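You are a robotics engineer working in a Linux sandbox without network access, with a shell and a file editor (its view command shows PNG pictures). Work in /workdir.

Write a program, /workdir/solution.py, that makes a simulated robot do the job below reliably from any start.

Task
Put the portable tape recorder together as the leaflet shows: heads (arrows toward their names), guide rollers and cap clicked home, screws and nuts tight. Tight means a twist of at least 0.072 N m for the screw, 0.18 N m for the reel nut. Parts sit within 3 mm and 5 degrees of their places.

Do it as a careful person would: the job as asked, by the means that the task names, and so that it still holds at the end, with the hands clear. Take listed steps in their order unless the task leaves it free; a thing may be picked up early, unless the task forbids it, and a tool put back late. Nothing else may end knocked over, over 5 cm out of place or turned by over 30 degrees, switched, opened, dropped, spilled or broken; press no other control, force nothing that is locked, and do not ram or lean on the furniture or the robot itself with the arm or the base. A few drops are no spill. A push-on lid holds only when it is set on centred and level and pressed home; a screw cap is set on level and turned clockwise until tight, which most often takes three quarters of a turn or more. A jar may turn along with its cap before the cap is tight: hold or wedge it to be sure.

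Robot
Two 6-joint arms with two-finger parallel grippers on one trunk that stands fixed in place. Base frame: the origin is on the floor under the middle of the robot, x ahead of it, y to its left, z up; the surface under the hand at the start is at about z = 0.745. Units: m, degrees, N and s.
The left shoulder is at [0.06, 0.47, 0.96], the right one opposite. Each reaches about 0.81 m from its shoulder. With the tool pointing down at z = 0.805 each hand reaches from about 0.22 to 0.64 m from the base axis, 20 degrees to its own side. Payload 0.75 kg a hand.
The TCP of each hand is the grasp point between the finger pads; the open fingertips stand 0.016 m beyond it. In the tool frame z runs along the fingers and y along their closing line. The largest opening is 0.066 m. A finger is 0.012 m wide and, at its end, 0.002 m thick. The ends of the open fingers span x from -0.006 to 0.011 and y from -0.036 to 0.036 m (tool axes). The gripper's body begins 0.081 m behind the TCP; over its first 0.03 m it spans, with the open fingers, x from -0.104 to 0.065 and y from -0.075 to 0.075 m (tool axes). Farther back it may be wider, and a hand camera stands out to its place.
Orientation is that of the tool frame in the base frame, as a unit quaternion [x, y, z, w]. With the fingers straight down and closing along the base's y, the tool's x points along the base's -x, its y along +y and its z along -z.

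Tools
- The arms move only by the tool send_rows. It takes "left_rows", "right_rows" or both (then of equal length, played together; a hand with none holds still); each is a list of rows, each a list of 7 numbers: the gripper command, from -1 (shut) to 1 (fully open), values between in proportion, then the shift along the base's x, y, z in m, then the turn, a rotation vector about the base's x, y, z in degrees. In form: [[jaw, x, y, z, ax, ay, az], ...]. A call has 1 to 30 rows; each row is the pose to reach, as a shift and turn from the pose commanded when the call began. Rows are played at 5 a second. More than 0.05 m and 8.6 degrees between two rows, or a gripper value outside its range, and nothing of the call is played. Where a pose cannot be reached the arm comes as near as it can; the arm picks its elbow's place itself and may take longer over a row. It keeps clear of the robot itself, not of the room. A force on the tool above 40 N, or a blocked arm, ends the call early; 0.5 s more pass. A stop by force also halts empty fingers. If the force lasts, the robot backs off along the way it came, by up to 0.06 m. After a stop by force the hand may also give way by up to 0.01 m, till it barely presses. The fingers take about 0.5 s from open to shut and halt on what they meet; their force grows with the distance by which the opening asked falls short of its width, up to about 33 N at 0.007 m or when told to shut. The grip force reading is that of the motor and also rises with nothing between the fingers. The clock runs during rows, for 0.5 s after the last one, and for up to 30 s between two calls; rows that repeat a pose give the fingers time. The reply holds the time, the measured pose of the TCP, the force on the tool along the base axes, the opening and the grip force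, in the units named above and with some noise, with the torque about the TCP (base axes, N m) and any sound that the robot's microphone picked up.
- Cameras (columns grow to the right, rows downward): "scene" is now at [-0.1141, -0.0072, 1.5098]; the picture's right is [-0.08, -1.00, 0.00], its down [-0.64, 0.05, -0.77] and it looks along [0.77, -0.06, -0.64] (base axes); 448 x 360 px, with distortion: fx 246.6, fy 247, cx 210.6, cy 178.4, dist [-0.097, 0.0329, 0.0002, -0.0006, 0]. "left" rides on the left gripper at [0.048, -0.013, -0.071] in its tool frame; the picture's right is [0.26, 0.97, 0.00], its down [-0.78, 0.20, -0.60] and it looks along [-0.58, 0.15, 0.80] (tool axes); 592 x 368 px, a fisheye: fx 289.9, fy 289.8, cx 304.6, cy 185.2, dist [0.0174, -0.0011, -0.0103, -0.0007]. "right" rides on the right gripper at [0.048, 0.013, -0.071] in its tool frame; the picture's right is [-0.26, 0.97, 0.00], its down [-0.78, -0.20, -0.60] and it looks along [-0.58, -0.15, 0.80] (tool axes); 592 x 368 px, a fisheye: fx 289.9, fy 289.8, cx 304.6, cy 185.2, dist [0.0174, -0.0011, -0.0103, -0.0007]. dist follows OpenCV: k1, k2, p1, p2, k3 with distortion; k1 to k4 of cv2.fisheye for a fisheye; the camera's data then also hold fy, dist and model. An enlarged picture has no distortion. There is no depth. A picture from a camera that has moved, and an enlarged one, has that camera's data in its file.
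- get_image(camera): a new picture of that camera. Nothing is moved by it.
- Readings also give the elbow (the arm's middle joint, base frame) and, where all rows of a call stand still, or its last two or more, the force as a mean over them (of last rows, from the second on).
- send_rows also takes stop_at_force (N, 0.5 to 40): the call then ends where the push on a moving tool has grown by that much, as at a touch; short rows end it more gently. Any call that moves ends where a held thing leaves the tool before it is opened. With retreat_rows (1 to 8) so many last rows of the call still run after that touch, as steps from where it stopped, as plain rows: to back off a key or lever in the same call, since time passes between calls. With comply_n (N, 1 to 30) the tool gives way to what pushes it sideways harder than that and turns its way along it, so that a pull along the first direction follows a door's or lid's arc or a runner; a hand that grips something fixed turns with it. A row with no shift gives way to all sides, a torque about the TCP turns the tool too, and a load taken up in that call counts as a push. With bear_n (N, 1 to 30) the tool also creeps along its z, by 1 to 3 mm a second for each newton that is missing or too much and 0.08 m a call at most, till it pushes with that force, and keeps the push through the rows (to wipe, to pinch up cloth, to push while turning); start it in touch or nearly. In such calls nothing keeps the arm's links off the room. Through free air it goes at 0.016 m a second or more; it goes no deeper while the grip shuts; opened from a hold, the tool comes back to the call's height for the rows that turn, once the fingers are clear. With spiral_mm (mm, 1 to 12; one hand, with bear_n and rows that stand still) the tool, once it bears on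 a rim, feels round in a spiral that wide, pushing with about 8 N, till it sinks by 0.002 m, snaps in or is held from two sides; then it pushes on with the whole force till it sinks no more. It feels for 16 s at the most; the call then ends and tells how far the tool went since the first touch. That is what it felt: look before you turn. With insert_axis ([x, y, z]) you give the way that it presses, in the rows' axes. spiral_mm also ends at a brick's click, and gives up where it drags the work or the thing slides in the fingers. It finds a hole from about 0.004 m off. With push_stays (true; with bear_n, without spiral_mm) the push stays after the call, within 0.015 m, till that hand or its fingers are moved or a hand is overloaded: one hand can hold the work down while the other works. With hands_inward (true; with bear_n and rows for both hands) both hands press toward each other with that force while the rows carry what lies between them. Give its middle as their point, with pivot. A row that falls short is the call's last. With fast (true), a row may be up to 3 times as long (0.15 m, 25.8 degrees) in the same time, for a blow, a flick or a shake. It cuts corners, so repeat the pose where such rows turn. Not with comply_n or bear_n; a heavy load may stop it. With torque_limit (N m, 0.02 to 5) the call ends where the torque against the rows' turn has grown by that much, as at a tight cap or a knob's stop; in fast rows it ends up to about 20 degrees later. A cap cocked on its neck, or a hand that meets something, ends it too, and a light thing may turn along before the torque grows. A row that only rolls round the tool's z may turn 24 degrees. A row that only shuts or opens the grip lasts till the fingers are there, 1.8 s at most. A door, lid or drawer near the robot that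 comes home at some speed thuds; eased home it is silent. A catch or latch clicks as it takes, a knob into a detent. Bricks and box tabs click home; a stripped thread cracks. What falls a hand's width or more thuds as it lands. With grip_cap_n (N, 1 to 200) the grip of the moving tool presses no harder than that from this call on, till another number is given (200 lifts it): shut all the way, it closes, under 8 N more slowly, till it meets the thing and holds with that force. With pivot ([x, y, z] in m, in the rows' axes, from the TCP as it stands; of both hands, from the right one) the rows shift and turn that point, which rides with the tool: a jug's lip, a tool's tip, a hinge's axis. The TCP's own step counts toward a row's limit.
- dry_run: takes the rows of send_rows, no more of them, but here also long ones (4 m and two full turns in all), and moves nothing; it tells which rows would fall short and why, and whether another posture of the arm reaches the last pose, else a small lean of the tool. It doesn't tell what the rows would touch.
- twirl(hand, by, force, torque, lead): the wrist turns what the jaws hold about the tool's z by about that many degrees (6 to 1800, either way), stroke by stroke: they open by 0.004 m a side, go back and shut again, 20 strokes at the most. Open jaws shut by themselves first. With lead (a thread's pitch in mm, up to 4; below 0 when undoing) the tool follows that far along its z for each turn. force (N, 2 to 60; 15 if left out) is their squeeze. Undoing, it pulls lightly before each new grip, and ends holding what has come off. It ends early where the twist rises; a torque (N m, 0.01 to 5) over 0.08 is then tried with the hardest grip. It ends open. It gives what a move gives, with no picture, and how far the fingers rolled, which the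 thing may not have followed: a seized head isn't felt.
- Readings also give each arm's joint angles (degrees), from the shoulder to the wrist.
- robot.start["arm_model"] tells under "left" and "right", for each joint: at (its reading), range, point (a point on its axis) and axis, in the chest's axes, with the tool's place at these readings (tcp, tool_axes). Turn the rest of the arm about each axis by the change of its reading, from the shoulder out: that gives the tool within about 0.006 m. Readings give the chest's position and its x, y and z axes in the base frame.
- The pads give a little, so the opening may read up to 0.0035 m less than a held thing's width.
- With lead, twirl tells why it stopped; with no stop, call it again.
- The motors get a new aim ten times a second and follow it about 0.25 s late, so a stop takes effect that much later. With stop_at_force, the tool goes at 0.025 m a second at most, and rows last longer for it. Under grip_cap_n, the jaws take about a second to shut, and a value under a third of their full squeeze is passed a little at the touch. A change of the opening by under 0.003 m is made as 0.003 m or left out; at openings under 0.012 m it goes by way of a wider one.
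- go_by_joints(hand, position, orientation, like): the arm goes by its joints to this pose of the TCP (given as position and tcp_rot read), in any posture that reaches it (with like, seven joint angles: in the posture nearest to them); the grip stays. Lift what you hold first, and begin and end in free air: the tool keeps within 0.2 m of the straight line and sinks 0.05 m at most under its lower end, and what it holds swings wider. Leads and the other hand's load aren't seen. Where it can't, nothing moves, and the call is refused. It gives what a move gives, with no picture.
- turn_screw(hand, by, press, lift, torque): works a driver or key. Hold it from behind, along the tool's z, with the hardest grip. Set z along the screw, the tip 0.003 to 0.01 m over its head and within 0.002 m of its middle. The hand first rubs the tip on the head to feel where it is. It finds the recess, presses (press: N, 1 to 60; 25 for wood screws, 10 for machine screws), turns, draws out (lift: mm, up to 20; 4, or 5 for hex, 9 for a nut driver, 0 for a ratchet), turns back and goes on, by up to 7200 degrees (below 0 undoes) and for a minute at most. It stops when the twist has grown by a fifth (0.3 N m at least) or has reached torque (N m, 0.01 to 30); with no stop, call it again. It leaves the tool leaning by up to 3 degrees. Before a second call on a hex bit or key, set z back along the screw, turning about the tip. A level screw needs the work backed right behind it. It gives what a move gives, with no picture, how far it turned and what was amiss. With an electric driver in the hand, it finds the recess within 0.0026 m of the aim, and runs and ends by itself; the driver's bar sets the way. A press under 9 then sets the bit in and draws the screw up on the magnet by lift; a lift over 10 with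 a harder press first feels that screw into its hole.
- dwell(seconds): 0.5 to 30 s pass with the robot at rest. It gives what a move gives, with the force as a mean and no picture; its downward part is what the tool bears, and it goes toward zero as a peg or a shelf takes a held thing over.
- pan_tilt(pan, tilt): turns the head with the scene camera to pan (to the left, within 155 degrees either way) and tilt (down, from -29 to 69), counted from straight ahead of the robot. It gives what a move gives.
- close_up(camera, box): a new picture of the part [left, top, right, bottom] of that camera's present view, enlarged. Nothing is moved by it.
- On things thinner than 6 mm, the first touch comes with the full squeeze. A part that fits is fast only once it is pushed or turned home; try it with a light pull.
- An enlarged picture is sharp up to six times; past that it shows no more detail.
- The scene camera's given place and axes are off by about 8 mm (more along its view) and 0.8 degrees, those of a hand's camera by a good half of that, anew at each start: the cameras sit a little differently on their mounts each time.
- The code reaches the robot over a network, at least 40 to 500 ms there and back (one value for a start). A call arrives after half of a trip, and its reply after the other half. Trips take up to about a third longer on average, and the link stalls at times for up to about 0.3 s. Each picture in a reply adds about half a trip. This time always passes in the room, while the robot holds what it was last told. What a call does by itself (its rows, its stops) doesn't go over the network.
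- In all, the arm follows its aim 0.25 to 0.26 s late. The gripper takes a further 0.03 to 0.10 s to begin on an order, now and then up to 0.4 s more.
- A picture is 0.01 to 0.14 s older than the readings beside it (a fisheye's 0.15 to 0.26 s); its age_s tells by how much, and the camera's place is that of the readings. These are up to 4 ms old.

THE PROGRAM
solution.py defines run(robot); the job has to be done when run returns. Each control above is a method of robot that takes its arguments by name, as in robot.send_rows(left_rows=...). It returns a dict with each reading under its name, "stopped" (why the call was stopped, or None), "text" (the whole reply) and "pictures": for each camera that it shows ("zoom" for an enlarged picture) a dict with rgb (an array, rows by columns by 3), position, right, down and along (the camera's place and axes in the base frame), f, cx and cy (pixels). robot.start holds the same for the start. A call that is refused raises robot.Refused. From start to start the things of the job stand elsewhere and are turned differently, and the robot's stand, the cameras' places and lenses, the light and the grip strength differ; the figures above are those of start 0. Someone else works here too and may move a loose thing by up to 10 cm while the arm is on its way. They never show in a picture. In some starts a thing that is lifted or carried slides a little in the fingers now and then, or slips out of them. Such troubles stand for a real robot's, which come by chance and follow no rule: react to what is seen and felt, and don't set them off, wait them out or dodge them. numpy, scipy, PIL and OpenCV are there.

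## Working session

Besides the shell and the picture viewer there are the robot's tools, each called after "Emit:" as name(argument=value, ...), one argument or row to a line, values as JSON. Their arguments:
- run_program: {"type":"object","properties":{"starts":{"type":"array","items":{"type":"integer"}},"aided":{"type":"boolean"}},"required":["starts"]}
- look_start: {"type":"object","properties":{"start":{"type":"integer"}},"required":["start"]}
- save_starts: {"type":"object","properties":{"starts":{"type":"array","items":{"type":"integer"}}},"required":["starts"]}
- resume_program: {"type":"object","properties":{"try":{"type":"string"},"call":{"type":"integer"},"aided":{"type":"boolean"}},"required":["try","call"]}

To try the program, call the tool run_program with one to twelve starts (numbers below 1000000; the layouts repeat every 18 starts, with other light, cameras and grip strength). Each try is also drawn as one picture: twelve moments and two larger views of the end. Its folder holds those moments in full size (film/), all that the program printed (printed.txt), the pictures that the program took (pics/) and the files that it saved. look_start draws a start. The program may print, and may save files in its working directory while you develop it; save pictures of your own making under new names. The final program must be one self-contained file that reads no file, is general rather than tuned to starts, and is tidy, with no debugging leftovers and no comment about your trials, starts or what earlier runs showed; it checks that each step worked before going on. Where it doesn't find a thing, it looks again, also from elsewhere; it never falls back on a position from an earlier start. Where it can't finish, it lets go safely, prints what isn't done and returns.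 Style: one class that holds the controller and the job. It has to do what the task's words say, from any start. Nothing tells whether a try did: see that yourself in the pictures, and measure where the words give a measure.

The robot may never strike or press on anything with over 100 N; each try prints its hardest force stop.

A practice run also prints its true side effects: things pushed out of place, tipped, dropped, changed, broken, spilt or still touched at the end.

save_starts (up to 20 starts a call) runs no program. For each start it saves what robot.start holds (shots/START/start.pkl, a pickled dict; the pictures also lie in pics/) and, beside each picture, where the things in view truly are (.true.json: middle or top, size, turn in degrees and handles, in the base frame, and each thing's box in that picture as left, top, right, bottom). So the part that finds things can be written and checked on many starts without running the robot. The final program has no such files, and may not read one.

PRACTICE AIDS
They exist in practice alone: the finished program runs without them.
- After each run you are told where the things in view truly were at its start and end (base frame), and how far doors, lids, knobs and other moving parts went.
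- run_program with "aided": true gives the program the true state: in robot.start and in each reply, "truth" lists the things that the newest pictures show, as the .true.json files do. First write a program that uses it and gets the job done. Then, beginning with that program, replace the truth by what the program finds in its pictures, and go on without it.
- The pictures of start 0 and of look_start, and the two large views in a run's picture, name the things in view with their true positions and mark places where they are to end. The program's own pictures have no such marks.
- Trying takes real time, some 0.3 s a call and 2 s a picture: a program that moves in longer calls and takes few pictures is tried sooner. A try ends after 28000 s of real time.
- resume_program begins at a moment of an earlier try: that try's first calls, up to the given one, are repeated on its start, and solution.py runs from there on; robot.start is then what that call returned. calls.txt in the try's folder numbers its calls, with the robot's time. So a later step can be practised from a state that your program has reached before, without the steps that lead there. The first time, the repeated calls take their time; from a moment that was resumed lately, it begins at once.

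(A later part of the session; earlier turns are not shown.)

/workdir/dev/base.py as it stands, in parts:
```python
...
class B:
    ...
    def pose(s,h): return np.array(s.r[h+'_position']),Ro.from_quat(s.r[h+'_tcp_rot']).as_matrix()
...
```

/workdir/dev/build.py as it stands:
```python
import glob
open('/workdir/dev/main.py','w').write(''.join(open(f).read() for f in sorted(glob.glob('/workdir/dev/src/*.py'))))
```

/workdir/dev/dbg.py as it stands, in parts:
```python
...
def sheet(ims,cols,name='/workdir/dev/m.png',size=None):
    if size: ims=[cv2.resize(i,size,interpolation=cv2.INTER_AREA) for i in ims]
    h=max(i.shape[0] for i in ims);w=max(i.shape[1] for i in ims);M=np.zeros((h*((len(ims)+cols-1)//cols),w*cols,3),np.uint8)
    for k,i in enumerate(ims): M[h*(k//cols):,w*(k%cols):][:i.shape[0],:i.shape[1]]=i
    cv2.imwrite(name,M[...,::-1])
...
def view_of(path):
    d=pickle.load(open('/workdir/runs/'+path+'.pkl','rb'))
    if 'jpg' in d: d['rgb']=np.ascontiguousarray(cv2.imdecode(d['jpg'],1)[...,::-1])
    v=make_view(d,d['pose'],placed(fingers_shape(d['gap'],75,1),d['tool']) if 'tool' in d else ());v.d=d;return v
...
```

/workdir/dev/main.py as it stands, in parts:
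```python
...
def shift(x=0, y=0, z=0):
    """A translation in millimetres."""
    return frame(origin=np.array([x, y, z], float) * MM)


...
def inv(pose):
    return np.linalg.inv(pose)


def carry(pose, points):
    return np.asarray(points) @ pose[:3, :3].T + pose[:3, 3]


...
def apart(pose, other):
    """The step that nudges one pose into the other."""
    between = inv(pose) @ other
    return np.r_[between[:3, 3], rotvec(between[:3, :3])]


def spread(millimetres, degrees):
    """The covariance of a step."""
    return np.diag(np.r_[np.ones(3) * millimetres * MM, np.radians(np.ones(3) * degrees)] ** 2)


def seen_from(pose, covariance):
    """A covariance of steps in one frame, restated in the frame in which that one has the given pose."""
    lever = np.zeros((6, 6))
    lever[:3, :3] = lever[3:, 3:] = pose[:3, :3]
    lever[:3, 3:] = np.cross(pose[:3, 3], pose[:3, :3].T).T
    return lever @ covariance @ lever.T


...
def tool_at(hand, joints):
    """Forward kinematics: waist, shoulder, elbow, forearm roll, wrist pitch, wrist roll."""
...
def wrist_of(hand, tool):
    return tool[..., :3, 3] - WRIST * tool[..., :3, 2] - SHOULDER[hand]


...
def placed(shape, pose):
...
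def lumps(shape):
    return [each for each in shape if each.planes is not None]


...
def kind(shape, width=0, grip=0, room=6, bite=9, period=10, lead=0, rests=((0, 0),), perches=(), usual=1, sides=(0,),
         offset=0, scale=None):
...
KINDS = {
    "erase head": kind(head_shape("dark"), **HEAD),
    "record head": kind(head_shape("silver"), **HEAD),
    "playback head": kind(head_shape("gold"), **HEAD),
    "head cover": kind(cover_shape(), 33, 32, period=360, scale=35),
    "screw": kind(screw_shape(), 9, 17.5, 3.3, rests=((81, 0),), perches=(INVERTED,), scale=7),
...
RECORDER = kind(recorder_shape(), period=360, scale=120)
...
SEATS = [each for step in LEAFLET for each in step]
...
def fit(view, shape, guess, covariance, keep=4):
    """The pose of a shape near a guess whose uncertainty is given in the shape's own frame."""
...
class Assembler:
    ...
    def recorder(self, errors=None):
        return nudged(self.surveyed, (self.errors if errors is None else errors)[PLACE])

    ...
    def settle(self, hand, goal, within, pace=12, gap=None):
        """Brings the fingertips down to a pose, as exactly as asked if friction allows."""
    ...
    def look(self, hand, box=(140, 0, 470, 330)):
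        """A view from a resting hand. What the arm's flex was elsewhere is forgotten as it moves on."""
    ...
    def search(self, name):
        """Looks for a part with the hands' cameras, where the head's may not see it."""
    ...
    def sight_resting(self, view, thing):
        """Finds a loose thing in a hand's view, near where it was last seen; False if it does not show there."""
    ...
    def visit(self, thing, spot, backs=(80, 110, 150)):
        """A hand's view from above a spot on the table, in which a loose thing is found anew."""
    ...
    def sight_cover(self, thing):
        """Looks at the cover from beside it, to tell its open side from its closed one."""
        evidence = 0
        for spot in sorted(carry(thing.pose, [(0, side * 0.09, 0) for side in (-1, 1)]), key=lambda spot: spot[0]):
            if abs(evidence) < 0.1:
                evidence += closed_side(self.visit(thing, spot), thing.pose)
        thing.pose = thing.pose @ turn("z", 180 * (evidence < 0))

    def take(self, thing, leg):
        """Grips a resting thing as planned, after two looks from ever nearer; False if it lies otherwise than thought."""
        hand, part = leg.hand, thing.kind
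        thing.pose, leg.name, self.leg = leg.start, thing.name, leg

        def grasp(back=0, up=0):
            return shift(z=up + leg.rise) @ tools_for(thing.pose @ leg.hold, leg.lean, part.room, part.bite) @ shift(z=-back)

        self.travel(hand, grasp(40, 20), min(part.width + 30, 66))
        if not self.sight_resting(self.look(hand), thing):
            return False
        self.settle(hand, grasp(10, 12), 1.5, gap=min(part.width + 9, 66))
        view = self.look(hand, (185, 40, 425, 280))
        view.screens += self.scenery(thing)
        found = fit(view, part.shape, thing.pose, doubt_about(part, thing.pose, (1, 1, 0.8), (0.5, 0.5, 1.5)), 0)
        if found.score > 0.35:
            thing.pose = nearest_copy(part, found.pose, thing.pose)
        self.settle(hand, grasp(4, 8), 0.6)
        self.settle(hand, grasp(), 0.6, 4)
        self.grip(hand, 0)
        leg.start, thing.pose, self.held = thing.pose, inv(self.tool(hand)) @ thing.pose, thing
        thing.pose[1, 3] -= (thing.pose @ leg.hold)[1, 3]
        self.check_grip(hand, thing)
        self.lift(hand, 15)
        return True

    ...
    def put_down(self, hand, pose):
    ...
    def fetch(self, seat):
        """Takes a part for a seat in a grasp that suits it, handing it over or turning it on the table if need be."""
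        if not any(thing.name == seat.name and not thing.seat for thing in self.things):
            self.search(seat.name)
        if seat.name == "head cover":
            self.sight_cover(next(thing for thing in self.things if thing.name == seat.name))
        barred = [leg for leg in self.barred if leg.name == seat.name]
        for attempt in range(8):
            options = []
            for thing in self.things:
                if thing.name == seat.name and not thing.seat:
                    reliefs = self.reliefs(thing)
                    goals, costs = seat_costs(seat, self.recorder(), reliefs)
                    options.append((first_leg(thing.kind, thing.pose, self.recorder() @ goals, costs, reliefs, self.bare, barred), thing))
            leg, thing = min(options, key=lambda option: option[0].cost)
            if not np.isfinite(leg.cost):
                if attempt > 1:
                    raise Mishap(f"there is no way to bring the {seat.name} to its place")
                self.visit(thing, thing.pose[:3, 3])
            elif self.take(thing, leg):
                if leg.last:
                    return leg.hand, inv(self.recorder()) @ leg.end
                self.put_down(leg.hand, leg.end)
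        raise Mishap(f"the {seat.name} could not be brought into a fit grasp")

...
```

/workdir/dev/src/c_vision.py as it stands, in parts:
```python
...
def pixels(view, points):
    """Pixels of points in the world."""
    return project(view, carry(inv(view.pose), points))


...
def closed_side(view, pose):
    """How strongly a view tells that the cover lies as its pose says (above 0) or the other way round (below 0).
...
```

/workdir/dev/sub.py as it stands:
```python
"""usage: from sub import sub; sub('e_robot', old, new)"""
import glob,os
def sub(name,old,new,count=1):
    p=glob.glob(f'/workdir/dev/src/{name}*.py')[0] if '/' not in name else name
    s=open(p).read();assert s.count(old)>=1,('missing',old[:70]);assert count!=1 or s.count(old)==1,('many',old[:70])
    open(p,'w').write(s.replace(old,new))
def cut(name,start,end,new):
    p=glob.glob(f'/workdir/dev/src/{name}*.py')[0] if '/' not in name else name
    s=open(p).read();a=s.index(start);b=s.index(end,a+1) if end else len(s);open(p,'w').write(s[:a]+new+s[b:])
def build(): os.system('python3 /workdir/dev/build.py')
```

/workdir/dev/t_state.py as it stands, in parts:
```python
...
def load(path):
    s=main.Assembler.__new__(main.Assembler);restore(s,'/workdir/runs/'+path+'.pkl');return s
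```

```bash
cd /workdir/dev; python3 - <<'E'
from sub import *
sub('e_robot','''        if not self.sight_resting(self.look(hand), thing):
            return False
        self.settle(hand, grasp(10, 12)''','''        if not self.sight_resting(self.look(hand), thing):
            self.visit(thing, carry(thing.pose, part.middle))
            return False
        if np.degrees(np.linalg.norm(apart(leg.start, thing.pose)[3:])) > 25:
            return False
        self.settle(hand, grasp(10, 12)''')
sub('e_robot','closed_side(self.visit(thing, spot), thing.pose)','closed_side(self.visit(thing, spot, (130, 170)), thing.pose)')
sub('e_robot','''                self.visit(thing, thing.pose[:3, 3])
            elif self.take(thing, leg):
                if leg.last:
                    return leg.hand, inv(self.recorder()) @ leg.end
                self.put_down(leg.hand, leg.end)
''','''                self.visit(thing, carry(thing.pose, thing.kind.middle))
            elif not self.take(thing, leg):
                barred.append(leg)
            elif leg.last:
                return leg.hand, inv(self.recorder()) @ leg.end
            else:
                self.put_down(leg.hand, leg.end)
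''')
build()
E
cat t_screws.py; python3 t_screws.py | cut -c1-260
```

```text
import glob,re,sys
for f in sorted(glob.glob('/workdir/runs/0[2-9]*/log.txt')):
    L=[l.rstrip() for l in open(f) if '##' not in l];on=False
    for l in L:
        if '=====' in l:
            if on and out: print(f.split('/')[-2][1:],tag,lean,'cov',cov,*out)
            on=bool(re.search(r'screw \d insert',l));out=[];tag=l.split()[-2];cov='';lean=''
        elif on:
            if 'TAKE' in l: lean=l.split()[3][0]+l.split()[5]
            if 'MEASURE head cover' in l: cov=re.sub(r'\s+',' ',re.search(r'\[(.*?)\]',l)[1].strip()).rsplit(' ',1)[0]+' y'+l.split('yaw')[1].split()[0][:4]
            m=re.search(r'(creep|slide \d+|swing).*?\[([^\]]*)\] [\d.]+ F \[(.*)\]',l)
            if m: out.append({'c':'c','s':'O' if '17' in m[1] else 'w' if 'sw' in m[1] else 's'}[m[1][0]]+'('+','.join('%.1f'%float(x) for x in m[2].split())+'|%d)'%float(m[3].split()[2]))
            m=re.search(r'MEASURE screw (\w+) ([\d.]+)',l)
            if m: out.append(m[1][0]+m[2])
26_start19 4 l40 cov 0.5 2.9 y-0.3 c(-1.3,1.4,12.7|1) c(0.3,2.1,12.8|2) s(1.0,3.7,12.4|7) O(-1.1,-1.2,4.9|4) w(-1.8,-0.6,4.0|7) T0.52
26_start19 5 l40 cov 0.4 1.2 y-0.1 c(2.3,0.3,17.6|2) c(1.7,0.6,15.7|8) s(1.4,1.7,15.5|3) O(-2.0,-2.5,7.5|0) s(0.6,0.0,4.5|2) w(0.9,-0.7,4.3|4) T0.47
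26_start24 4 r50 cov 0.7 -0.9 y-0.2 c(1.1,0.2,14.2|0) c(0.2,-0.7,12.2|1) s(-0.2,-0.0,8.7|2) s(-0.8,0.6,6.1|4) s(-0.9,0.9,6.0|6) s(-1.0,0.9,5.8|11) w(-0.7,2.1,6.5|6) T0.5
26_start24 5 r-60 cov -0.1 -1.7 y-0.6 c(-0.1,-1.9,14.6|1) c(0.2,-1.8,11.2|0) s(-0.1,-0.4,2.8|2) w(-0.3,0.3,3.2|-1) T0.72
26_start29 4 l45 cov -0.4 1.7 y-0.4 c(-0.1,1.9,15.0|1) c(0.1,2.0,12.0|2) s(0.1,2.9,11.7|8) O(-1.0,0.7,5.0|-1) w(-0.1,0.5,4.8|0) T0.55
26_start29 5 l45 cov 1.3 0.7 y1.3 c(-0.1,3.2,13.3|2) c(0.8,1.1,12.0|1) s(-0.0,0.5,8.8|2) s(0.2,0.7,7.0|1) s(1.3,-0.2,5.7|3) w(1.7,-0.4,5.6|6) T0.58
27_start91 5 l40 cov 0.6 -0.3 y0.16 c(0.3,-0.4,16.2|1) c(0.1,0.1,11.3|2) s(0.2,1.7,9.1|2) s(-0.2,1.5,7.3|2) s(-0.5,1.1,5.8|2) w(0.7,-0.7,4.2|5) T0.53
27_start96 5 r-60 cov -1.2 3.2 y-0.1 c(-0.6,1.7,14.0|1) c(-0.8,2.5,12.1|2) s(-0.0,3.0,11.9|0) O(1.5,1.1,11.9|1) s(0.6,2.9,11.9|2) O(1.5,0.7,11.7|1) s(0.9,1.5,11.9|4) O(1.3,0.3,11.2|1) s(0.2,0.1,8.9|1) s(0.4,-0.1,5.9|2) w(-0.3,0.0,4.3|0) T0.82
27_start99 5 r-60 cov -0.1 -1.1 y-0.1 c(0.0,-0.9,14.8|2) c(-0.3,-1.0,12.7|1) s(-0.7,0.3,4.8|1) w(-0.6,0.2,2.9|0) T0.75
28_start109 5 l40 cov -0.4 1.8 y-0.4 c(-0.7,0.1,11.5|-1) c(0.1,1.3,12.6|-1) s(2.1,1.8,12.5|8) O(-0.9,-2.3,5.4|0) w(-1.1,-2.1,5.1|5) T0.56
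28_start117 5 l55 cov -0.1 1.9 y-0.7 c(-0.3,1.1,16.5|1) c(0.1,1.8,15.6|7) s(0.4,2.2,15.5|4) O(0.1,-5.1,3.8|0) w(-4.4,-2.6,4.0|8) T0.35
29_start144 4 l40 cov -0. 1.1 y0.02 c(0.5,0.9,15.5|0) c(0.2,2.1,13.0|2) s(-1.5,2.6,12.6|4) O(-0.2,-1.8,4.3|-2) w(-1.0,-1.1,3.7|7) T0.6
29_start144 5 r40 cov -0.8 0.4 y-0.5 c(-0.9,-0.2,14.8|1) c(-1.1,-0.0,12.8|4) s(-1.2,2.3,12.9|7) O(0.4,-2.6,5.5|3) w(-1.4,-1.0,5.9|7) T0.56
29_start145 4 l40 cov 0.3 0.6 y-0.4 c(0.1,1.0,15.4|3) c(-0.5,0.1,9.8|-1) s(1.2,0.2,8.0|3) s(1.7,0.4,6.6|4) s(0.5,-0.4,4.4|7) w(-0.5,-1.3,3.6|6) T0.63
29_start145 5 l40 cov -0.6 1. y-0.7 c(-0.2,-0.7,13.9|2) c(-0.9,-0.5,9.9|-1) s(-0.3,-0.1,4.9|6) w(-0.5,-0.6,4.8|5) T0.5
29_start147 4 l-40 cov -0.6 -0.8 y-0.0 c(-0.9,-0.5,12.7|-1) c(-0.9,-0.5,12.7|-1) s(-0.5,-0.3,5.1|4) w(0.6,0.7,5.2|8) T0.74
29_start147 5 r-55 cov -0.6 0.1 y-0.5 c(-0.2,-1.1,14.7|2) c(0.2,1.2,11.1|2) s(0.5,1.5,6.8|2) s(0.3,0.5,4.3|1) w(0.3,-0.1,3.7|7) T0.81
29_start148 4 r50 cov -0.5 0.3 y-0.3 c(-0.6,0.9,15.0|-1) c(-0.8,0.3,11.4|-1) s(1.8,-1.7,12.9|1) O(-0.7,-0.0,11.4|-1) s(0.1,-1.6,11.6|3) O(-0.3,-0.5,9.3|-1) s(0.8,-0.6,7.5|1) s(0.6,-0.4,6.4|2) s(0.2,0.1,3.5|4) w(-0.0,-0.5,3.9|-2) T0.7
29_start148 5 l50 cov 0.4 -1.8 y0.3 c(0.8,-1.2,15.3|0) c(-0.5,-0.8,14.3|1) s(8.7,11.1,18.6|5) O(13.3,16.6,4.6|-1) w(31.1,13.1,-6.8|1) F0.0 F0.0
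29_start149 4 l-60 cov 0.2 -1.5 y0.4 c(-0.0,-1.4,15.3|2) c(0.1,-1.2,13.1|1) s(0.2,0.4,10.8|1) s(-0.1,0.3,8.9|1) s(0.5,0.3,7.2|3) s(0.1,0.1,5.1|1) w(-0.0,0.1,4.1|0) T0.81
29_start149 5 r40 cov -1.2 -0.8 y0.07 c(0.4,-2.7,13.8|-1) c(0.1,-0.0,11.2|-2) s(0.7,0.4,5.7|1) w(-0.0,-0.1,4.5|0) T0.73
29_start150 4 r50 cov -0.4 -0.2 y-0.1 c(-0.5,-0.4,14.8|3) c(0.3,0.1,11.8|2) s(-1.0,-0.9,7.1|1) s(-1.4,-0.6,5.1|4) w(-1.4,0.7,5.2|7) T0.49
29_start150 5 r-60 cov 0.1 -0.6 y0.09 c(0.1,-0.6,15.6|3) c(-0.6,1.1,15.6|3) s(-0.2,2.1,15.6|2) O(1.8,-0.1,13.3|-2) s(0.3,1.9,12.4|2) O(2.6,0.5,9.1|-3) s(1.3,1.5,8.6|2) s(2.9,3.7,7.9|0) T0.54
29_start153 4 l40 cov 0.7 0.6 y-0.0 c(0.6,0.1,15.5|2) c(1.9,1.0,15.6|5) s(1.8,1.0,15.6|6) O(0.1,-0.3,15.4|3) s(0.7,0.3,15.4|6) O(0.5,-0.7,15.2|6) s(0.9,-0.3,15.1|6) O(-1.7,-2.0,5.3|0) w(-9.3,4.2,1.9|1) T0.37
29_start153 5 r-55 cov -0. -0.6 y0.32 c(0.1,-1.4,13.3|1) c(-0.3,0.0,11.8|0) s(0.2,0.7,7.4|1) s(-0.4,-0.2,3.8|4) w(-0.2,-0.6,3.6|3) T0.74
29_start156 4 r40 cov -0.6 1.7 y0.32 c(-1.7,1.1,17.5|2) c(-0.9,1.7,11.7|2) s(0.5,-0.3,4.9|2) w(-0.3,-0.7,3.8|8) T0.67
29_start156 5 r-40 cov -0.8 1. y0.81 c(-0.2,1.0,13.7|2) c(-0.1,1.2,11.7|2) s(-0.3,1.4,11.5|5) O(1.7,-2.9,5.3|2) w(-0.8,-2.6,4.1|6) F0.14 T0.26
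29_start159 4 l-60 cov 0.7 -1.3 y-0.3 c(0.4,-1.0,14.5|1) c(0.4,-0.8,11.9|2) s(0.5,0.4,8.7|3) s(0.4,0.1,4.9|2) w(0.0,-0.3,3.9|-1) T0.78
29_start159 5 r40 cov -0.7 1.1 y0.51 c(0.1,1.6,14.1|1) c(-0.1,1.8,11.7|0) s(0.1,0.7,7.0|1) s(-1.0,0.6,4.2|2) w(-0.1,1.6,4.6|8) T0.59
29_start160 4 r-60 cov 0.1 -1.1 y-0.0 c(1.1,-0.3,15.2|2) c(0.1,-1.1,12.7|2) s(-0.3,0.3,8.6|3) s(-0.0,0.8,5.0|2) w(0.7,0.7,4.4|7) T0.58
29_start160 5 r-50 cov -0.2 0. y-0.0 c(-0.1,0.1,14.4|2) c(-0.1,-0.8,12.1|4) s(-0.2,0.1,7.9|2) s(0.1,0.2,5.0|4) w(-0.3,0.2,4.8|3) T0.78
```

```bash
cd /workdir/dev; cat > t_cov3.py <<'E'
from dbg import *
import re
part=KINDS['head cover'];S=SEATS[3]
for run in sorted(glob.glob('/workdir/runs/029_start*')):
    L=[l for l in open(run+'/log.txt').read().split('\n') if '##' not in l];seat=None;lean=''
    for i,a in enumerate(L):
        if '=====' in a: m=re.search(r'screw (\d) insert',a);seat=m and int(m[1])
        if 'TAKE' in a: lean=a.split()[3][0]+a.split()[5]
        m=re.search(r'look (\w+) -> (v\d+)',a)
        if m and seat and 'MEASURE head cover' in L[i+3]:
            v=view_of(run.split('/')[-1]+'/'+m[2]);R=v.d['rec']
            for n,p,st,held,done in v.d['things']:
                if held: v.screens+=placed(lumps(KINDS[n].shape),v.d['tool']@p)
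                elif st and n=='screw': v.screens+=placed(lumps(KINDS[n].shape),R@p)
            Rf=fit(v,RECORDER.shape,R,spread(1,.3),0) if 0 else None
            scr=list(v.screens);v.screens=scr+placed(lumps(part.shape),R@S.pose)+[b for n,p,st,h,d in v.d['things'] if st and st<4 for b in placed(lumps(KINDS[n].shape),R@p)]
            f=fit(v,RECORDER.shape,R,seen_from(inv(R)@v.d['tool'],spread(.8,.35)),0);R=f.pose;v.screens=scr
            out=[]
            for cov in (spread((1.5,1.5,2),(.67,.67,5)),spread((1.5,1.5,.05),(.02,.02,3))):
                g=fit(v,part.shape,R@S.pose,cov,4);P=inv(R)@g.pose;mouth=SEATS[seat].pose@shift(z=15)
                out+=['%.2f'%g.score,((P@inv(S.pose)@mouth-mouth)[:3,3]*1e3).round(1)]
            e=carry(inv(R@SEATS[seat].pose@shift(z=15)),v.pose[:3,3])*1e3
            print(run[-3:],seat,lean,m[2],'eye',e.round(),'rec %.2f'%f.score,*out)
E
timeout 550 python3 t_cov3.py
```

```text
144 4 l40 v045 eye [-22. -81.  60.] rec 0.85 0.72 [ 0.3  1.6 -0.2] 0.62 [ 0.3  1.5 -0. ]
144 4 l40 v046 eye [-18. -78.  56.] rec 0.86 0.68 [ 0.1  1.5 -0.3] 0.57 [ 0.1  1.3 -0. ]
144 5 r40 v055 eye [  1. -89.  68.] rec 0.84 0.88 [-0.3  5.6 -4. ] 0.63 [-0.8  0.6 -0. ]
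144 5 r40 v056 eye [  3. -91.  48.] rec 0.84 0.70 [-0.9 -0.1  0.3] 0.63 [-0.9  0.8 -0. ]
145 4 l40 v047 eye [-78. -40.  67.] rec 0.77 0.82 [ 0.   0.9 -0.4] 0.77 [-0.2  0.7 -0. ]
145 4 l40 v048 eye [-76. -40.  57.] rec 0.75 0.84 [ 0.1  0.9 -0.4] 0.76 [-0.2  0.7 -0. ]
145 5 l40 v055 eye [-37. -80.  64.] rec 0.85 0.83 [-0.7 -0.4 -0.6] 0.79 [-1.3 -1.1  0. ]
145 5 l40 v056 eye [-33. -77.  61.] rec 0.84 0.82 [-0.7 -0.3 -0.8] 0.77 [-1.4 -1.2  0. ]
147 4 l-40 v046 eye [-26.   9. 124.] rec 0.82 0.86 [-0.6 -0.8  1.2] 0.79 [-0.4 -0.6  0. ]
147 4 l-40 v047 eye [-26.   8. 115.] rec 0.84 0.88 [-0.7 -0.8  1.3] 0.81 [-0.5 -0.7  0. ]
147 5 r-55 v051 eye [ 35.  24. 112.] rec 0.80 0.80 [ 0.1 -0.8 -0.4] 0.79 [ 0.2 -0.6 -0. ]
147 5 r-55 v052 eye [ 38.  28. 104.] rec 0.81 0.83 [-0.2 -0.8 -1.1] 0.81 [ 0.  -0.6 -0. ]
148 4 r50 v079 eye [-88. -20.  57.] rec 0.84 0.77 [-0.2  0.9  0. ] 0.78 [-0.1  0.9  0. ]
148 4 r50 v080 eye [-85. -21.  46.] rec 0.87 0.75 [-0.8  0.2  0.3] 0.76 [-0.3  0.8 -0. ]
148 5 l50 v084 eye [  8. 102.  44.] rec 0.75 0.84 [-0.1 -0.2 -0.3] 0.75 [-0. -1. -0.]
148 5 l50 v085 eye [12. 97. 55.] rec 0.74 0.67 [ 0.5 -0.4 -0.9] 0.53 [ 0.5 -0.3 -0. ]
149 4 l-60 v047 eye [ 31. -46. 108.] rec 0.81 0.88 [ 0.  -1.4 -0.2] 0.91 [ 0.  -1.6 -0. ]
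149 4 l-60 v048 eye [ 32. -45.  99.] rec 0.83 0.99 [-0.1 -1.9 -0.4] 0.95 [ 0.1 -2.1 -0. ]
149 5 r40 v055 eye [96. 16. 64.] rec 0.67 0.68 [-1.9 -1.1  0.7] 0.60 [-2.8 -1.   0. ]
149 5 r40 v056 eye [93. 19. 61.] rec 0.80 0.65 [-0.4 -0.3  0.7] 0.64 [-1.2 -0.7 -0. ]
150 4 r50 v046 eye [ 89. -53.  47.] rec 0.71 0.82 [-0.6 -0.4 -0.3] 0.80 [ 0.2 -0.6 -0. ]
150 4 r50 v047 eye [ 89. -50.  37.] rec 0.74 0.80 [-0.4 -0.2 -0.7] 0.72 [ 1.2 -0.8 -0.1]
150 5 r-60 v051 eye [ 43.  31. 115.] rec 0.78 0.85 [ 0.5 -1.   0.4] 0.81 [ 0.6 -1.   0. ]
150 5 r-60 v052 eye [ 43.  31. 108.] rec 0.75 0.87 [ 0.2 -0.9 -0.7] 0.81 [ 0.3 -0.7 -0. ]
153 4 l40 v046 eye [-68. -79.  64.] rec 0.81 0.80 [ 0.7  0.6 -1.4] 0.70 [-0.3 -1.1 -0. ]
153 4 l40 v047 eye [-64. -75.  56.] rec 0.74 0.76 [ 0.4 -0.1 -1.2] 0.69 [-0.5 -1.5 -0. ]
153 5 r-55 v051 eye [ 38.  24. 112.] rec 0.84 0.88 [ 0.  -0.5 -0.7] 0.83 [ 0.2 -0.4 -0. ]
153 5 r-55 v052 eye [ 39.  24. 105.] rec 0.84 0.87 [ 0.  -0.5 -1.3] 0.82 [ 0.4 -0.2 -0. ]
156 4 r40 v048 eye [ 70. -55.  66.] rec 0.83 0.86 [-0.3  2.2 -0.3] 0.54 [0.  1.4 0. ]
156 4 r40 v049 eye [ 68. -53.  57.] rec 0.82 0.88 [-0.3  2.2 -0.5] 0.55 [0.4 1.2 0. ]
156 5 r-40 v056 eye [ 15. -17. 124.] rec 0.84 0.91 [-0.5  2.1  0.3] 0.86 [-0.6  2.2  0. ]
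156 5 r-40 v057 eye [ 17. -23. 113.] rec 0.82 0.91 [-0.7  2.2 -0.4] 0.92 [-0.8  2.1 -0. ]
159 4 l-60 v052 eye [ 29. -38. 120.] rec 0.82 0.99 [ 0.  -0.1  0.5] 0.98 [-0.   0.1  0. ]
159 4 l-60 v053 eye [ 24. -41. 104.] rec 0.86 0.92 [-0.1 -1.4 -0.6] 0.94 [ 0.2 -2.1 -0. ]
159 5 r40 v060 eye [ 75. -61.  63.] rec 0.81 0.79 [-0.3  1.5 -0.9] 0.71 [ 0.6  0.8 -0. ]
159 5 r40 v061 eye [ 73. -55.  57.] rec 0.81 0.78 [-0.4  1.5 -1. ] 0.58 [ 0.6  0.8 -0. ]
160 4 r-60 v047 eye [ 33. -41. 115.] rec 0.83 0.81 [-0.4 -0.4  0.9] 0.71 [-0.7 -0.4  0. ]
160 4 r-60 v048 eye [ 31. -40. 103.] rec 0.84 0.76 [-0.2 -0.8  2. ] 0.68 [-0.7 -0.5  0. ]
160 5 r-50 v052 eye [ 24.  28. 117.] rec 0.89 0.84 [-0.2  0.1 -0.4] 0.80 [-0.1  0.2 -0. ]
160 5 r-50 v053 eye [ 23.  32. 111.] rec 0.90 0.86 [-0.1  0.  -1. ] 0.84 [-0.   0.3 -0. ]
```

```bash
cd /workdir/dev; cat > t_pres.py <<'E'
from dbg import *
import re
part=KINDS['screw'];ims=[]
for run in sorted(glob.glob('/workdir/runs/029_start*')):
    L=[l for l in open(run+'/log.txt').read().split('\n') if '##' not in l];seat=None;out=[]
    for i,a in enumerate(L):
        if '=====' in a: m=re.search(r'screw (\d) ',a);seat=m and int(m[1])
        m=re.search(r'look (\w+) -> (v\d+)',a)
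        if m: name=m[2]
        k=re.search(r'MEASURE screw (\w+) ([\d.]+) \[(.*?)\]',a)
        if k and seat:
            v=view_of(run.split('/')[-1]+'/'+name);R=v.d['rec'];d=np.array(k[3].split(),float)
            P=R@shift(*d)@SEATS[seat].pose
            out.append(f'{k[1][0]}{k[2]}/{d[2]:.0f}')
            if float(k[2])<.5:
                im=(np.sqrt(v.rgb/255)*255).astype(np.uint8);im=cv2.copyMakeBorder(im,70,70,70,70,0);x,y=np.int32(pixels(v,carry(P,(0,0,.016)))).clip(0,v.size);im=cv2.resize(im[y:y+140,x:x+140],(210,210));cv2.putText(im,f'{run[-3:]}{name} {k[2]}',(3,18),0,.6,(255,255,0),2);ims.append(im)
    print(run[-3:],*out)
sheet(ims,9)
E
python3 t_pres.py
```

```text
144 T0.6/4 T0.56/4 T0.72/4 T0.66/4 T0.64/3 T0.69/2 T0.64/1 T0.73/0 T0.83/-0 T0.8/-0 T0.71/-2 T0.8/4 T0.67/1 T0.72/-0 T0.91/-1
145 T0.63/4 T0.5/4 T0.71/4 T0.62/2 T0.62/1 T0.62/-0 T0.81/-1 T0.79/-1 T0.76/4 T0.76/3 T0.69/2 T0.74/1 T0.82/-1 T0.87/-1 T0.88/-1
147 T0.74/4 T0.81/3 T0.6/4 T0.55/3 T0.65/2 T0.53/1 T0.56/-1 T0.7/-2 T0.83/-0 T0.77/3 T0.62/1 T0.69/-1 T0.93/-1
148 T0.7/4 F0.0/-9 F0.0/-9
149 T0.81/4 T0.73/4 T0.77/4 T0.73/2 T0.76/-1 T0.87/-1 T0.73/4 T0.66/3 T0.64/2 T0.59/1 T0.62/0 T0.84/-1 T0.82/-1 T0.82/-1
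150 T0.49/4 T0.54/6 T0.52/4 T0.52/2 T0.49/1 T0.53/1 T0.54/-0 T0.63/-1 T0.6/-1 T0.83/-1 T0.69/4 T0.61/3 T0.71/2 T0.68/1 T0.61/1 T0.79/-0 T0.75/-1 T0.74/-1 T0.81/-1
153 T0.37/1 T0.74/3 T0.51/3 T0.54/3 T0.55/2 T0.53/1 T0.55/0 T0.58/-1 T0.6/-2 T0.85/-1 T0.69/4 T0.74/3 T0.75/2 T0.82/0 T0.81/-0 T0.86/-1 T0.83/-1
154
156 T0.67/4 F0.14/4 T0.26/4 T0.62/4 T0.54/3 T0.62/2 T0.55/1 T0.62/-0 T0.73/-1 T0.8/-0 T0.29/-2 F0.17/-2 T0.33/-2 T0.27/-3 F0.0/-3
158
159 T0.78/4 T0.59/4 T0.8/4 T0.67/1 T0.7/-0 T0.88/-1 T0.59/4 T0.56/3 T0.55/1 T0.46/0 T0.78/-1 T0.69/-1 T0.78/-2
160 T0.58/3 T0.78/4
```

View /workdir/dev/m.png

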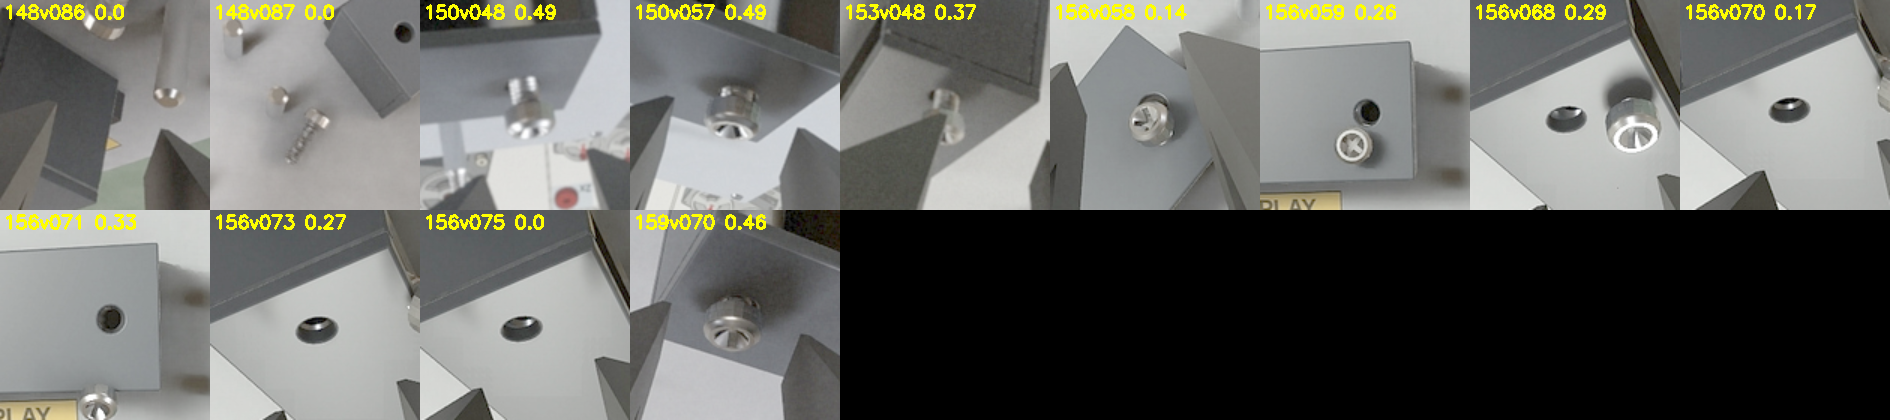

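```bash
cd /workdir/dev; cat src/a_geom.py; grep -v '##' ../runs/029_start148/log.txt | awk '/screw 5 insert/{f=1} f' | head -42 | cut -c1-200
```

```text
"""Assembles the portable tape recorder with two arms, guided by models fitted to the cameras' pictures.

Poses are 4 x 4 matrices in metres. Shapes are written in millimetres, angles in degrees; joint angles are radians.
"""
import itertools
from collections import Counter
from contextlib import suppress
from types import SimpleNamespace

import cv2
import numpy as np
from scipy import fft
from scipy.optimize import lsq_linear
from scipy.spatial import ConvexHull
from scipy.spatial.transform import Rotation

MM = 1e-3
TABLE = 0.745
DECK = 69.5 * MM
TRUNK_FRONT, TRUNK_TOP = 0.183, 0.865
SIDE_TABLE = ((24, 0.865), (120, 0.95))  # millimetres past the table's right edge, and the height to keep above there
MAP_CORNER, MAP_SIZE = np.array([0.1, -0.75]), (850, 1500)
HANDS = ("left", "right")


# ---------------------------------------------------------------- poses

def frame(axes=np.eye(3), origin=(0, 0, 0)):
    pose = np.eye(4)
    pose[:3, :3], pose[:3, 3] = axes, origin
    return pose


def shift(x=0, y=0, z=0):
    """A translation in millimetres."""
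    return frame(origin=np.array([x, y, z], float) * MM)


def turn(axis, degrees):
    """Rotations about "x", "y" or "z", one for each angle given."""
    angle = np.radians(degrees)
    i, j = {"x": (1, 2), "y": (2, 0), "z": (0, 1)}[axis]
    pose = np.broadcast_to(np.eye(4), np.shape(angle) + (4, 4)).copy()
    pose[..., i, i] = pose[..., j, j] = np.cos(angle)
    pose[..., j, i], pose[..., i, j] = np.sin(angle), -np.sin(angle)
    return pose


def inv(pose):
    return np.linalg.inv(pose)


def carry(pose, points):
    return np.asarray(points) @ pose[:3, :3].T + pose[:3, 3]


def unit(vectors):
    vectors = np.asarray(vectors, float)
    return vectors / np.maximum(np.linalg.norm(vectors, axis=-1, keepdims=True), 1e-12)


def rotvec(axes):
    return Rotation.from_matrix(axes).as_rotvec()


def nudged(pose, step):
    """The pose after a shift and a turn (six numbers) in its own frame."""
    return pose @ frame(Rotation.from_rotvec(step[3:]).as_matrix(), step[:3])


def apart(pose, other):
    """The step that nudges one pose into the other."""
    between = inv(pose) @ other
    return np.r_[between[:3, 3], rotvec(between[:3, :3])]


def spread(millimetres, degrees):
    """The covariance of a step."""
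    return np.diag(np.r_[np.ones(3) * millimetres * MM, np.radians(np.ones(3) * degrees)] ** 2)


def seen_from(pose, covariance):
    """A covariance of steps in one frame, restated in the frame in which that one has the given pose."""
    lever = np.zeros((6, 6))
    lever[:3, :3] = lever[3:, 3:] = pose[:3, :3]
    lever[:3, 3:] = np.cross(pose[:3, 3], pose[:3, :3].T).T
    return lever @ covariance @ lever.T


def yaw_of(pose):
    return np.degrees(np.arctan2(pose[..., 1, 0], pose[..., 0, 0]))


def tilt_of(pose):
    return np.degrees(np.arccos(np.clip(pose[..., 2, 2], -1, 1)))


def wrapped(degrees, period=360):
    return (degrees + period / 2) % period - period / 2


def righted(pose):
    """The pose with its z turned straight up the shortest way."""
    axis = unit(np.cross(pose[:3, 2], (0, 0, 1))) * np.radians(tilt_of(pose))
    return frame(Rotation.from_rotvec(axis).as_matrix() @ pose[:3, :3], pose[:3, 3])


def swung(pose, centre, degrees):
    """The pose turned about the vertical through a point."""
    return frame(origin=centre) @ turn("z", degrees) @ frame(origin=-np.asarray(centre)) @ pose


def leaning(azimuth, tilt):
    """A tool that points down and leans toward the azimuth; with a positive tilt its camera is underneath."""
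    return turn("z", azimuth) @ turn("y", 180 - np.asarray(tilt))


# ---------------------------------------------------------------- arms

SHOULDER = {"left": np.array([0.06, 0.47, 0.96]), "right": np.array([0.06, -0.47, 0.96])}
UPPER_ARM, FOREARM, WRIST = np.hypot(0.3, 0.06), 0.3, 0.1998
ELBOW_SET, SAFE_REACH = np.arctan2(0.06, 0.3), 0.601


def tool_at(hand, joints):
    """Forward kinematics: waist, shoulder, elbow, forearm roll, wrist pitch, wrist roll."""
    waist, shoulder, elbow, roll, pitch, spin = np.degrees(joints).T
    base = turn("z", waist)
    upper = base @ turn("y", shoulder + np.degrees(ELBOW_SET))
    fore = base @ turn("y", shoulder + elbow)
    tool = fore @ turn("z", roll) @ turn("y", pitch) @ turn("z", spin)
    links = UPPER_ARM * upper[..., :3, 2] + FOREARM * fore[..., :3, 2] + WRIST * tool[..., :3, 2]
    tool[..., :3, 3] = SHOULDER[hand] + links
    return tool


def wrist_of(hand, tool):
    return tool[..., :3, 3] - WRIST * tool[..., :3, 2] - SHOULDER[hand]


def joints_for(hand, tool, reach=UPPER_ARM + FOREARM - 1e-5):
    """Inverse kinematics with the elbow up and the wrist no farther from the shoulder than `reach`."""
    wrist = wrist_of(hand, tool)
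    far = np.linalg.norm(wrist, axis=-1).clip(0.05, reach)
    waist = np.arctan2(wrist[..., 1], wrist[..., 0])
    slope = np.arctan2(np.hypot(wrist[..., 0], wrist[..., 1]), wrist[..., 2])
    upper = slope - np.arccos((UPPER_ARM ** 2 + far ** 2 - FOREARM ** 2) / (2 * UPPER_ARM * far))
    fore = slope + np.arccos((FOREARM ** 2 + far ** 2 - UPPER_ARM ** 2) / (2 * FOREARM * far))
    rest = turn("y", -np.degrees(fore)) @ turn("z", -np.degrees(waist)) @ tool
    return np.stack([waist, upper - ELBOW_SET, fore - upper + ELBOW_SET, np.arctan2(rest[..., 1, 2], rest[..., 0, 2]),
                     np.arccos(rest[..., 2, 2].clip(-1, 1)), np.arctan2(rest[..., 2, 1], -rest[..., 2, 0])], -1)


def ramp(value, easy, limit):
    """A cost that grows from 0 at the easy value to 1 at the limit and is infinite past it."""
    share = np.maximum((value - easy) / (limit - easy), 0)
    return np.where(share > 1, np.inf, share ** 2)


def strain(hand, tool, push=0):
    """How awkward tool poses are for an arm that is to push down (N) in them; infinite where it cannot take them."""
    wrist = wrist_of(hand, tool)
    _, shoulder, _, roll, pitch, spin = np.moveaxis(np.degrees(joints_for(hand, tool)), -1, 0)
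    return (2 * ramp(np.linalg.norm(wrist, axis=-1), 0.55, 0.598) + ramp(np.hypot(wrist[..., 0], wrist[..., 1]), 0.28, 0.19)
            + ramp(wrist[..., 0], 0.1, 0.0) + ramp(abs(roll), 40, 150) + ramp(pitch, 40, 15) + ramp(pitch, 90, 106)
            + ramp(abs(spin) + 400 / (pitch + 1), 65, 171) / 2 + ramp(shoulder + push / 7, 65, 69))
  1199 ===== screw 5 insert
  1199 state at call 759
  1199 TAKE screw left lean 50 cost 2.51 rise 0.0 last True end [601.4 -20.8 832.9] -19 0 tilts 31 50 cpu 196.18
  1209 look left -> v082
  1209   rest screw True 0.77 0.47 moved [ 3.3  0.3 -0.1] at [423.9 247.4 748.8] tilt 81.02
  1213   settle 2 calls, miss [ 0.  -0.8  0.3] of 1.5 Fz 0.8
  1214 look left -> v083
  1217   settle 3 calls, miss [ 0.2 -0.1  0. ] of 0.6 Fz 1.6
  1221   settle 3 calls, miss [ 0.4 -0.2  0.2] of 0.6 Fz 0.7
  1221   second 0.61 [ 0.4  0.6  0.5  1.7 -0.  -0.2]
  1222   grip 0 -> 7.8 33.3
  1229 look left -> v084
  1229   held 0.53 0.63 grip at [-0.2 -0.2 14.5] slid [-0.4 -0.2  1.4] [  1.  -11.6  -0.9] gap 7.8
  1229   rec True 0.77 96 [-0.1 -0.8  1.   0.3  0.  -0. ]
  1229   MEASURE head cover True 0.83 [-0.  -1.  -0.4] yaw 0.53 tilt 0.92 truth []
  1243   settle 12 calls, miss [-0.   0.9  0.6] of 1 Fz 1.5
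  1244 look left -> v085
  1244   held 0.61 grip at [-0.3  0.1 14.4] slid [-0.12  0.35 -0.15] [-0.8  0.1  0.5] gap 7.8
  1244   rec True 0.71 95 [-0.3 -0.6  0.6  0.1 -0.  -0.1]
  1244   MEASURE head cover True 0.69 [ 0.4 -1.8 -0.5] yaw 0.3 tilt 1.92 truth []
  1258   settle 14 calls, miss [-0.6  1.6 -4.1] of 0.5 Fz 0.3
  1262     creep False 4 -0.6 1.6 -0.6 | [ 0.8 -1.2 15.3] 3.4 F [ 1. -2. -0.]
  1266     creep False 4 0.4 1.1 3.1 | [-0.5 -0.8 14.3] 3.1 F [-3.  4.  1.]
  1268     slide 3 push 0 [ 8.7 11.1 18.6] 1.4 F [-7.  7.  5.]
  1272     slide 17 push 3 [13.3 16.6  4.6] 1.0 F [-5.  5. -1.]
  1274     swing 8 push 4 [31.1 13.1 -6.8] 2.3 F [-10.   7.   1.]
  1277   grip 18 -> 17.7 0.0
  1279 look left -> v086
  1279   rec True 0.75 148 [-0.5  0.7 -0.8  0.4 -0.3  0. ]
  1279   MEASURE screw False 0.0 [32.3 13.3 -9.4] yaw -148.85 tilt 2.43 truth []
  1279 MISHAP screw: the screw does not show on its place
  1279    in ['run', 'advance', 'insert', 'inspect']
  1281   grip 27.7 -> 27.8 0.1
  1294 look left -> v087
  1294   rec True 0.84 213 [ 0.2  0.2 -1.  -0.3  0.1  0.1]
  1294   MEASURE screw False 0.0 [32.3 13.3 -9.4] yaw -148.85 tilt 2.43 truth []
  1298 overview [1920  695] -> v088
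  1298   spot 0.1 [526.2 -54.1 818.8] 82.13
  1298   things 0.74 block:1.55 emeel:1.38 emeel:1.37 reble:1.47 reble:1.44 scver:1.19 guler:1.38 piler:1.30 renut:1.35 renut:1.34 rocap:1.38 caeve:1.25 guler:1.20
  1298   things 0.81 screw:1.24
  1298 SURVEY 19 rec [535.8 -57.9 813.6] 80.88 err [ 0.6  0.2 -0.2 -3.2 -2.2  1.7] [-1.  -0.3  0.5  0.1  0.2  2.8] [-4.5 -9.6 -0.7 -0.1  0.  -1.3] cpu 224.82 MB 340
  1298 ===== screw 5 insert
```

```bash
cd /workdir/dev; python3 - <<'E'
from dbg import *
import collections
for run in sorted(glob.glob('/workdir/runs/029_start*')):
    C=pickle.load(open(run+'/calls.pkl','rb'));out=collections.defaultdict(list)
    for c in C:
        r=np.linalg.norm(wrist_of(c['hand'],tool_at(c['hand'],c['q'])))
        if r>.5985:
            who=[w for w in c['caller'] if w not in('g','follow','glide','nudge','creep','settle','travel','look','grip','lift')]
            out[(who[0] if who else '?',int(c['t']//100*100))].append(round(r*1e3,1))
    print(run[-3:],*[f'{k[0]}@{k[1]}:{len(v)}/{max(v)}' for k,v in out.items()])
E
```

```text
144 park@400:1/600.8 offer@1500:1/600.4 sight_both@1500:2/600.4 ?@1500:3/600.3 slide@1500:5/599.7 park@1500:2/602.1 park@1700:1/602.7 park@2400:1/600.1 park@2500:1/603.3 park@2700:1/600.0 park@2800:1/599.5
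145 park@200:1/601.0 park@300:1/598.7 park@1200:1/599.4 park@1500:2/599.6 park@1600:1/600.6
147 park@200:1/600.8 park@500:1/599.1 park@600:1/603.3 park@900:1/600.6 park@1200:1/601.4 park@1700:2/601.9 park@1800:1/601.1 park@2300:1/600.5 park@2500:1/600.1 park@2600:1/598.9
148 ?@1200:25/605.1 sight_both@1200:1/602.4 slide@1200:10/605.4 swing@1200:1/599.3 release@1200:1/600.1 inspect@1200:1/600.2 let_go@1200:2/599.6
149 park@200:1/602.3 park@1700:1/599.3 park@2000:1/601.3 park@2100:1/601.2 park@2200:1/599.5 park@2500:1/600.9
150 park@200:2/601.7 park@900:1/599.9 park@1400:1/601.1 offer@1600:1/601.2 sight_both@1600:2/602.0 ?@1600:14/602.5 slide@1600:15/600.9 release@1600:1/599.4 inspect@1600:1/599.5 park@1600:1/601.7 park@1700:2/599.9 park@1900:1/600.1 park@2400:1/601.7
153 park@800:1/599.7 park@1400:1/598.9 park@1700:1/599.9 unclasp@2000:1/602.1 inspect@2000:1/602.2 park@2000:1/601.9
154
156 park@300:1/600.5
158
159 park@200:1/601.2 park@300:2/601.0 ?@300:4/599.8 ?@400:6/599.5 put_down@400:1/599.2 release@400:2/600.8 park@400:1/601.2 park@1400:1/600.6 park@1500:1/602.1 park@2200:1/599.0
160
```

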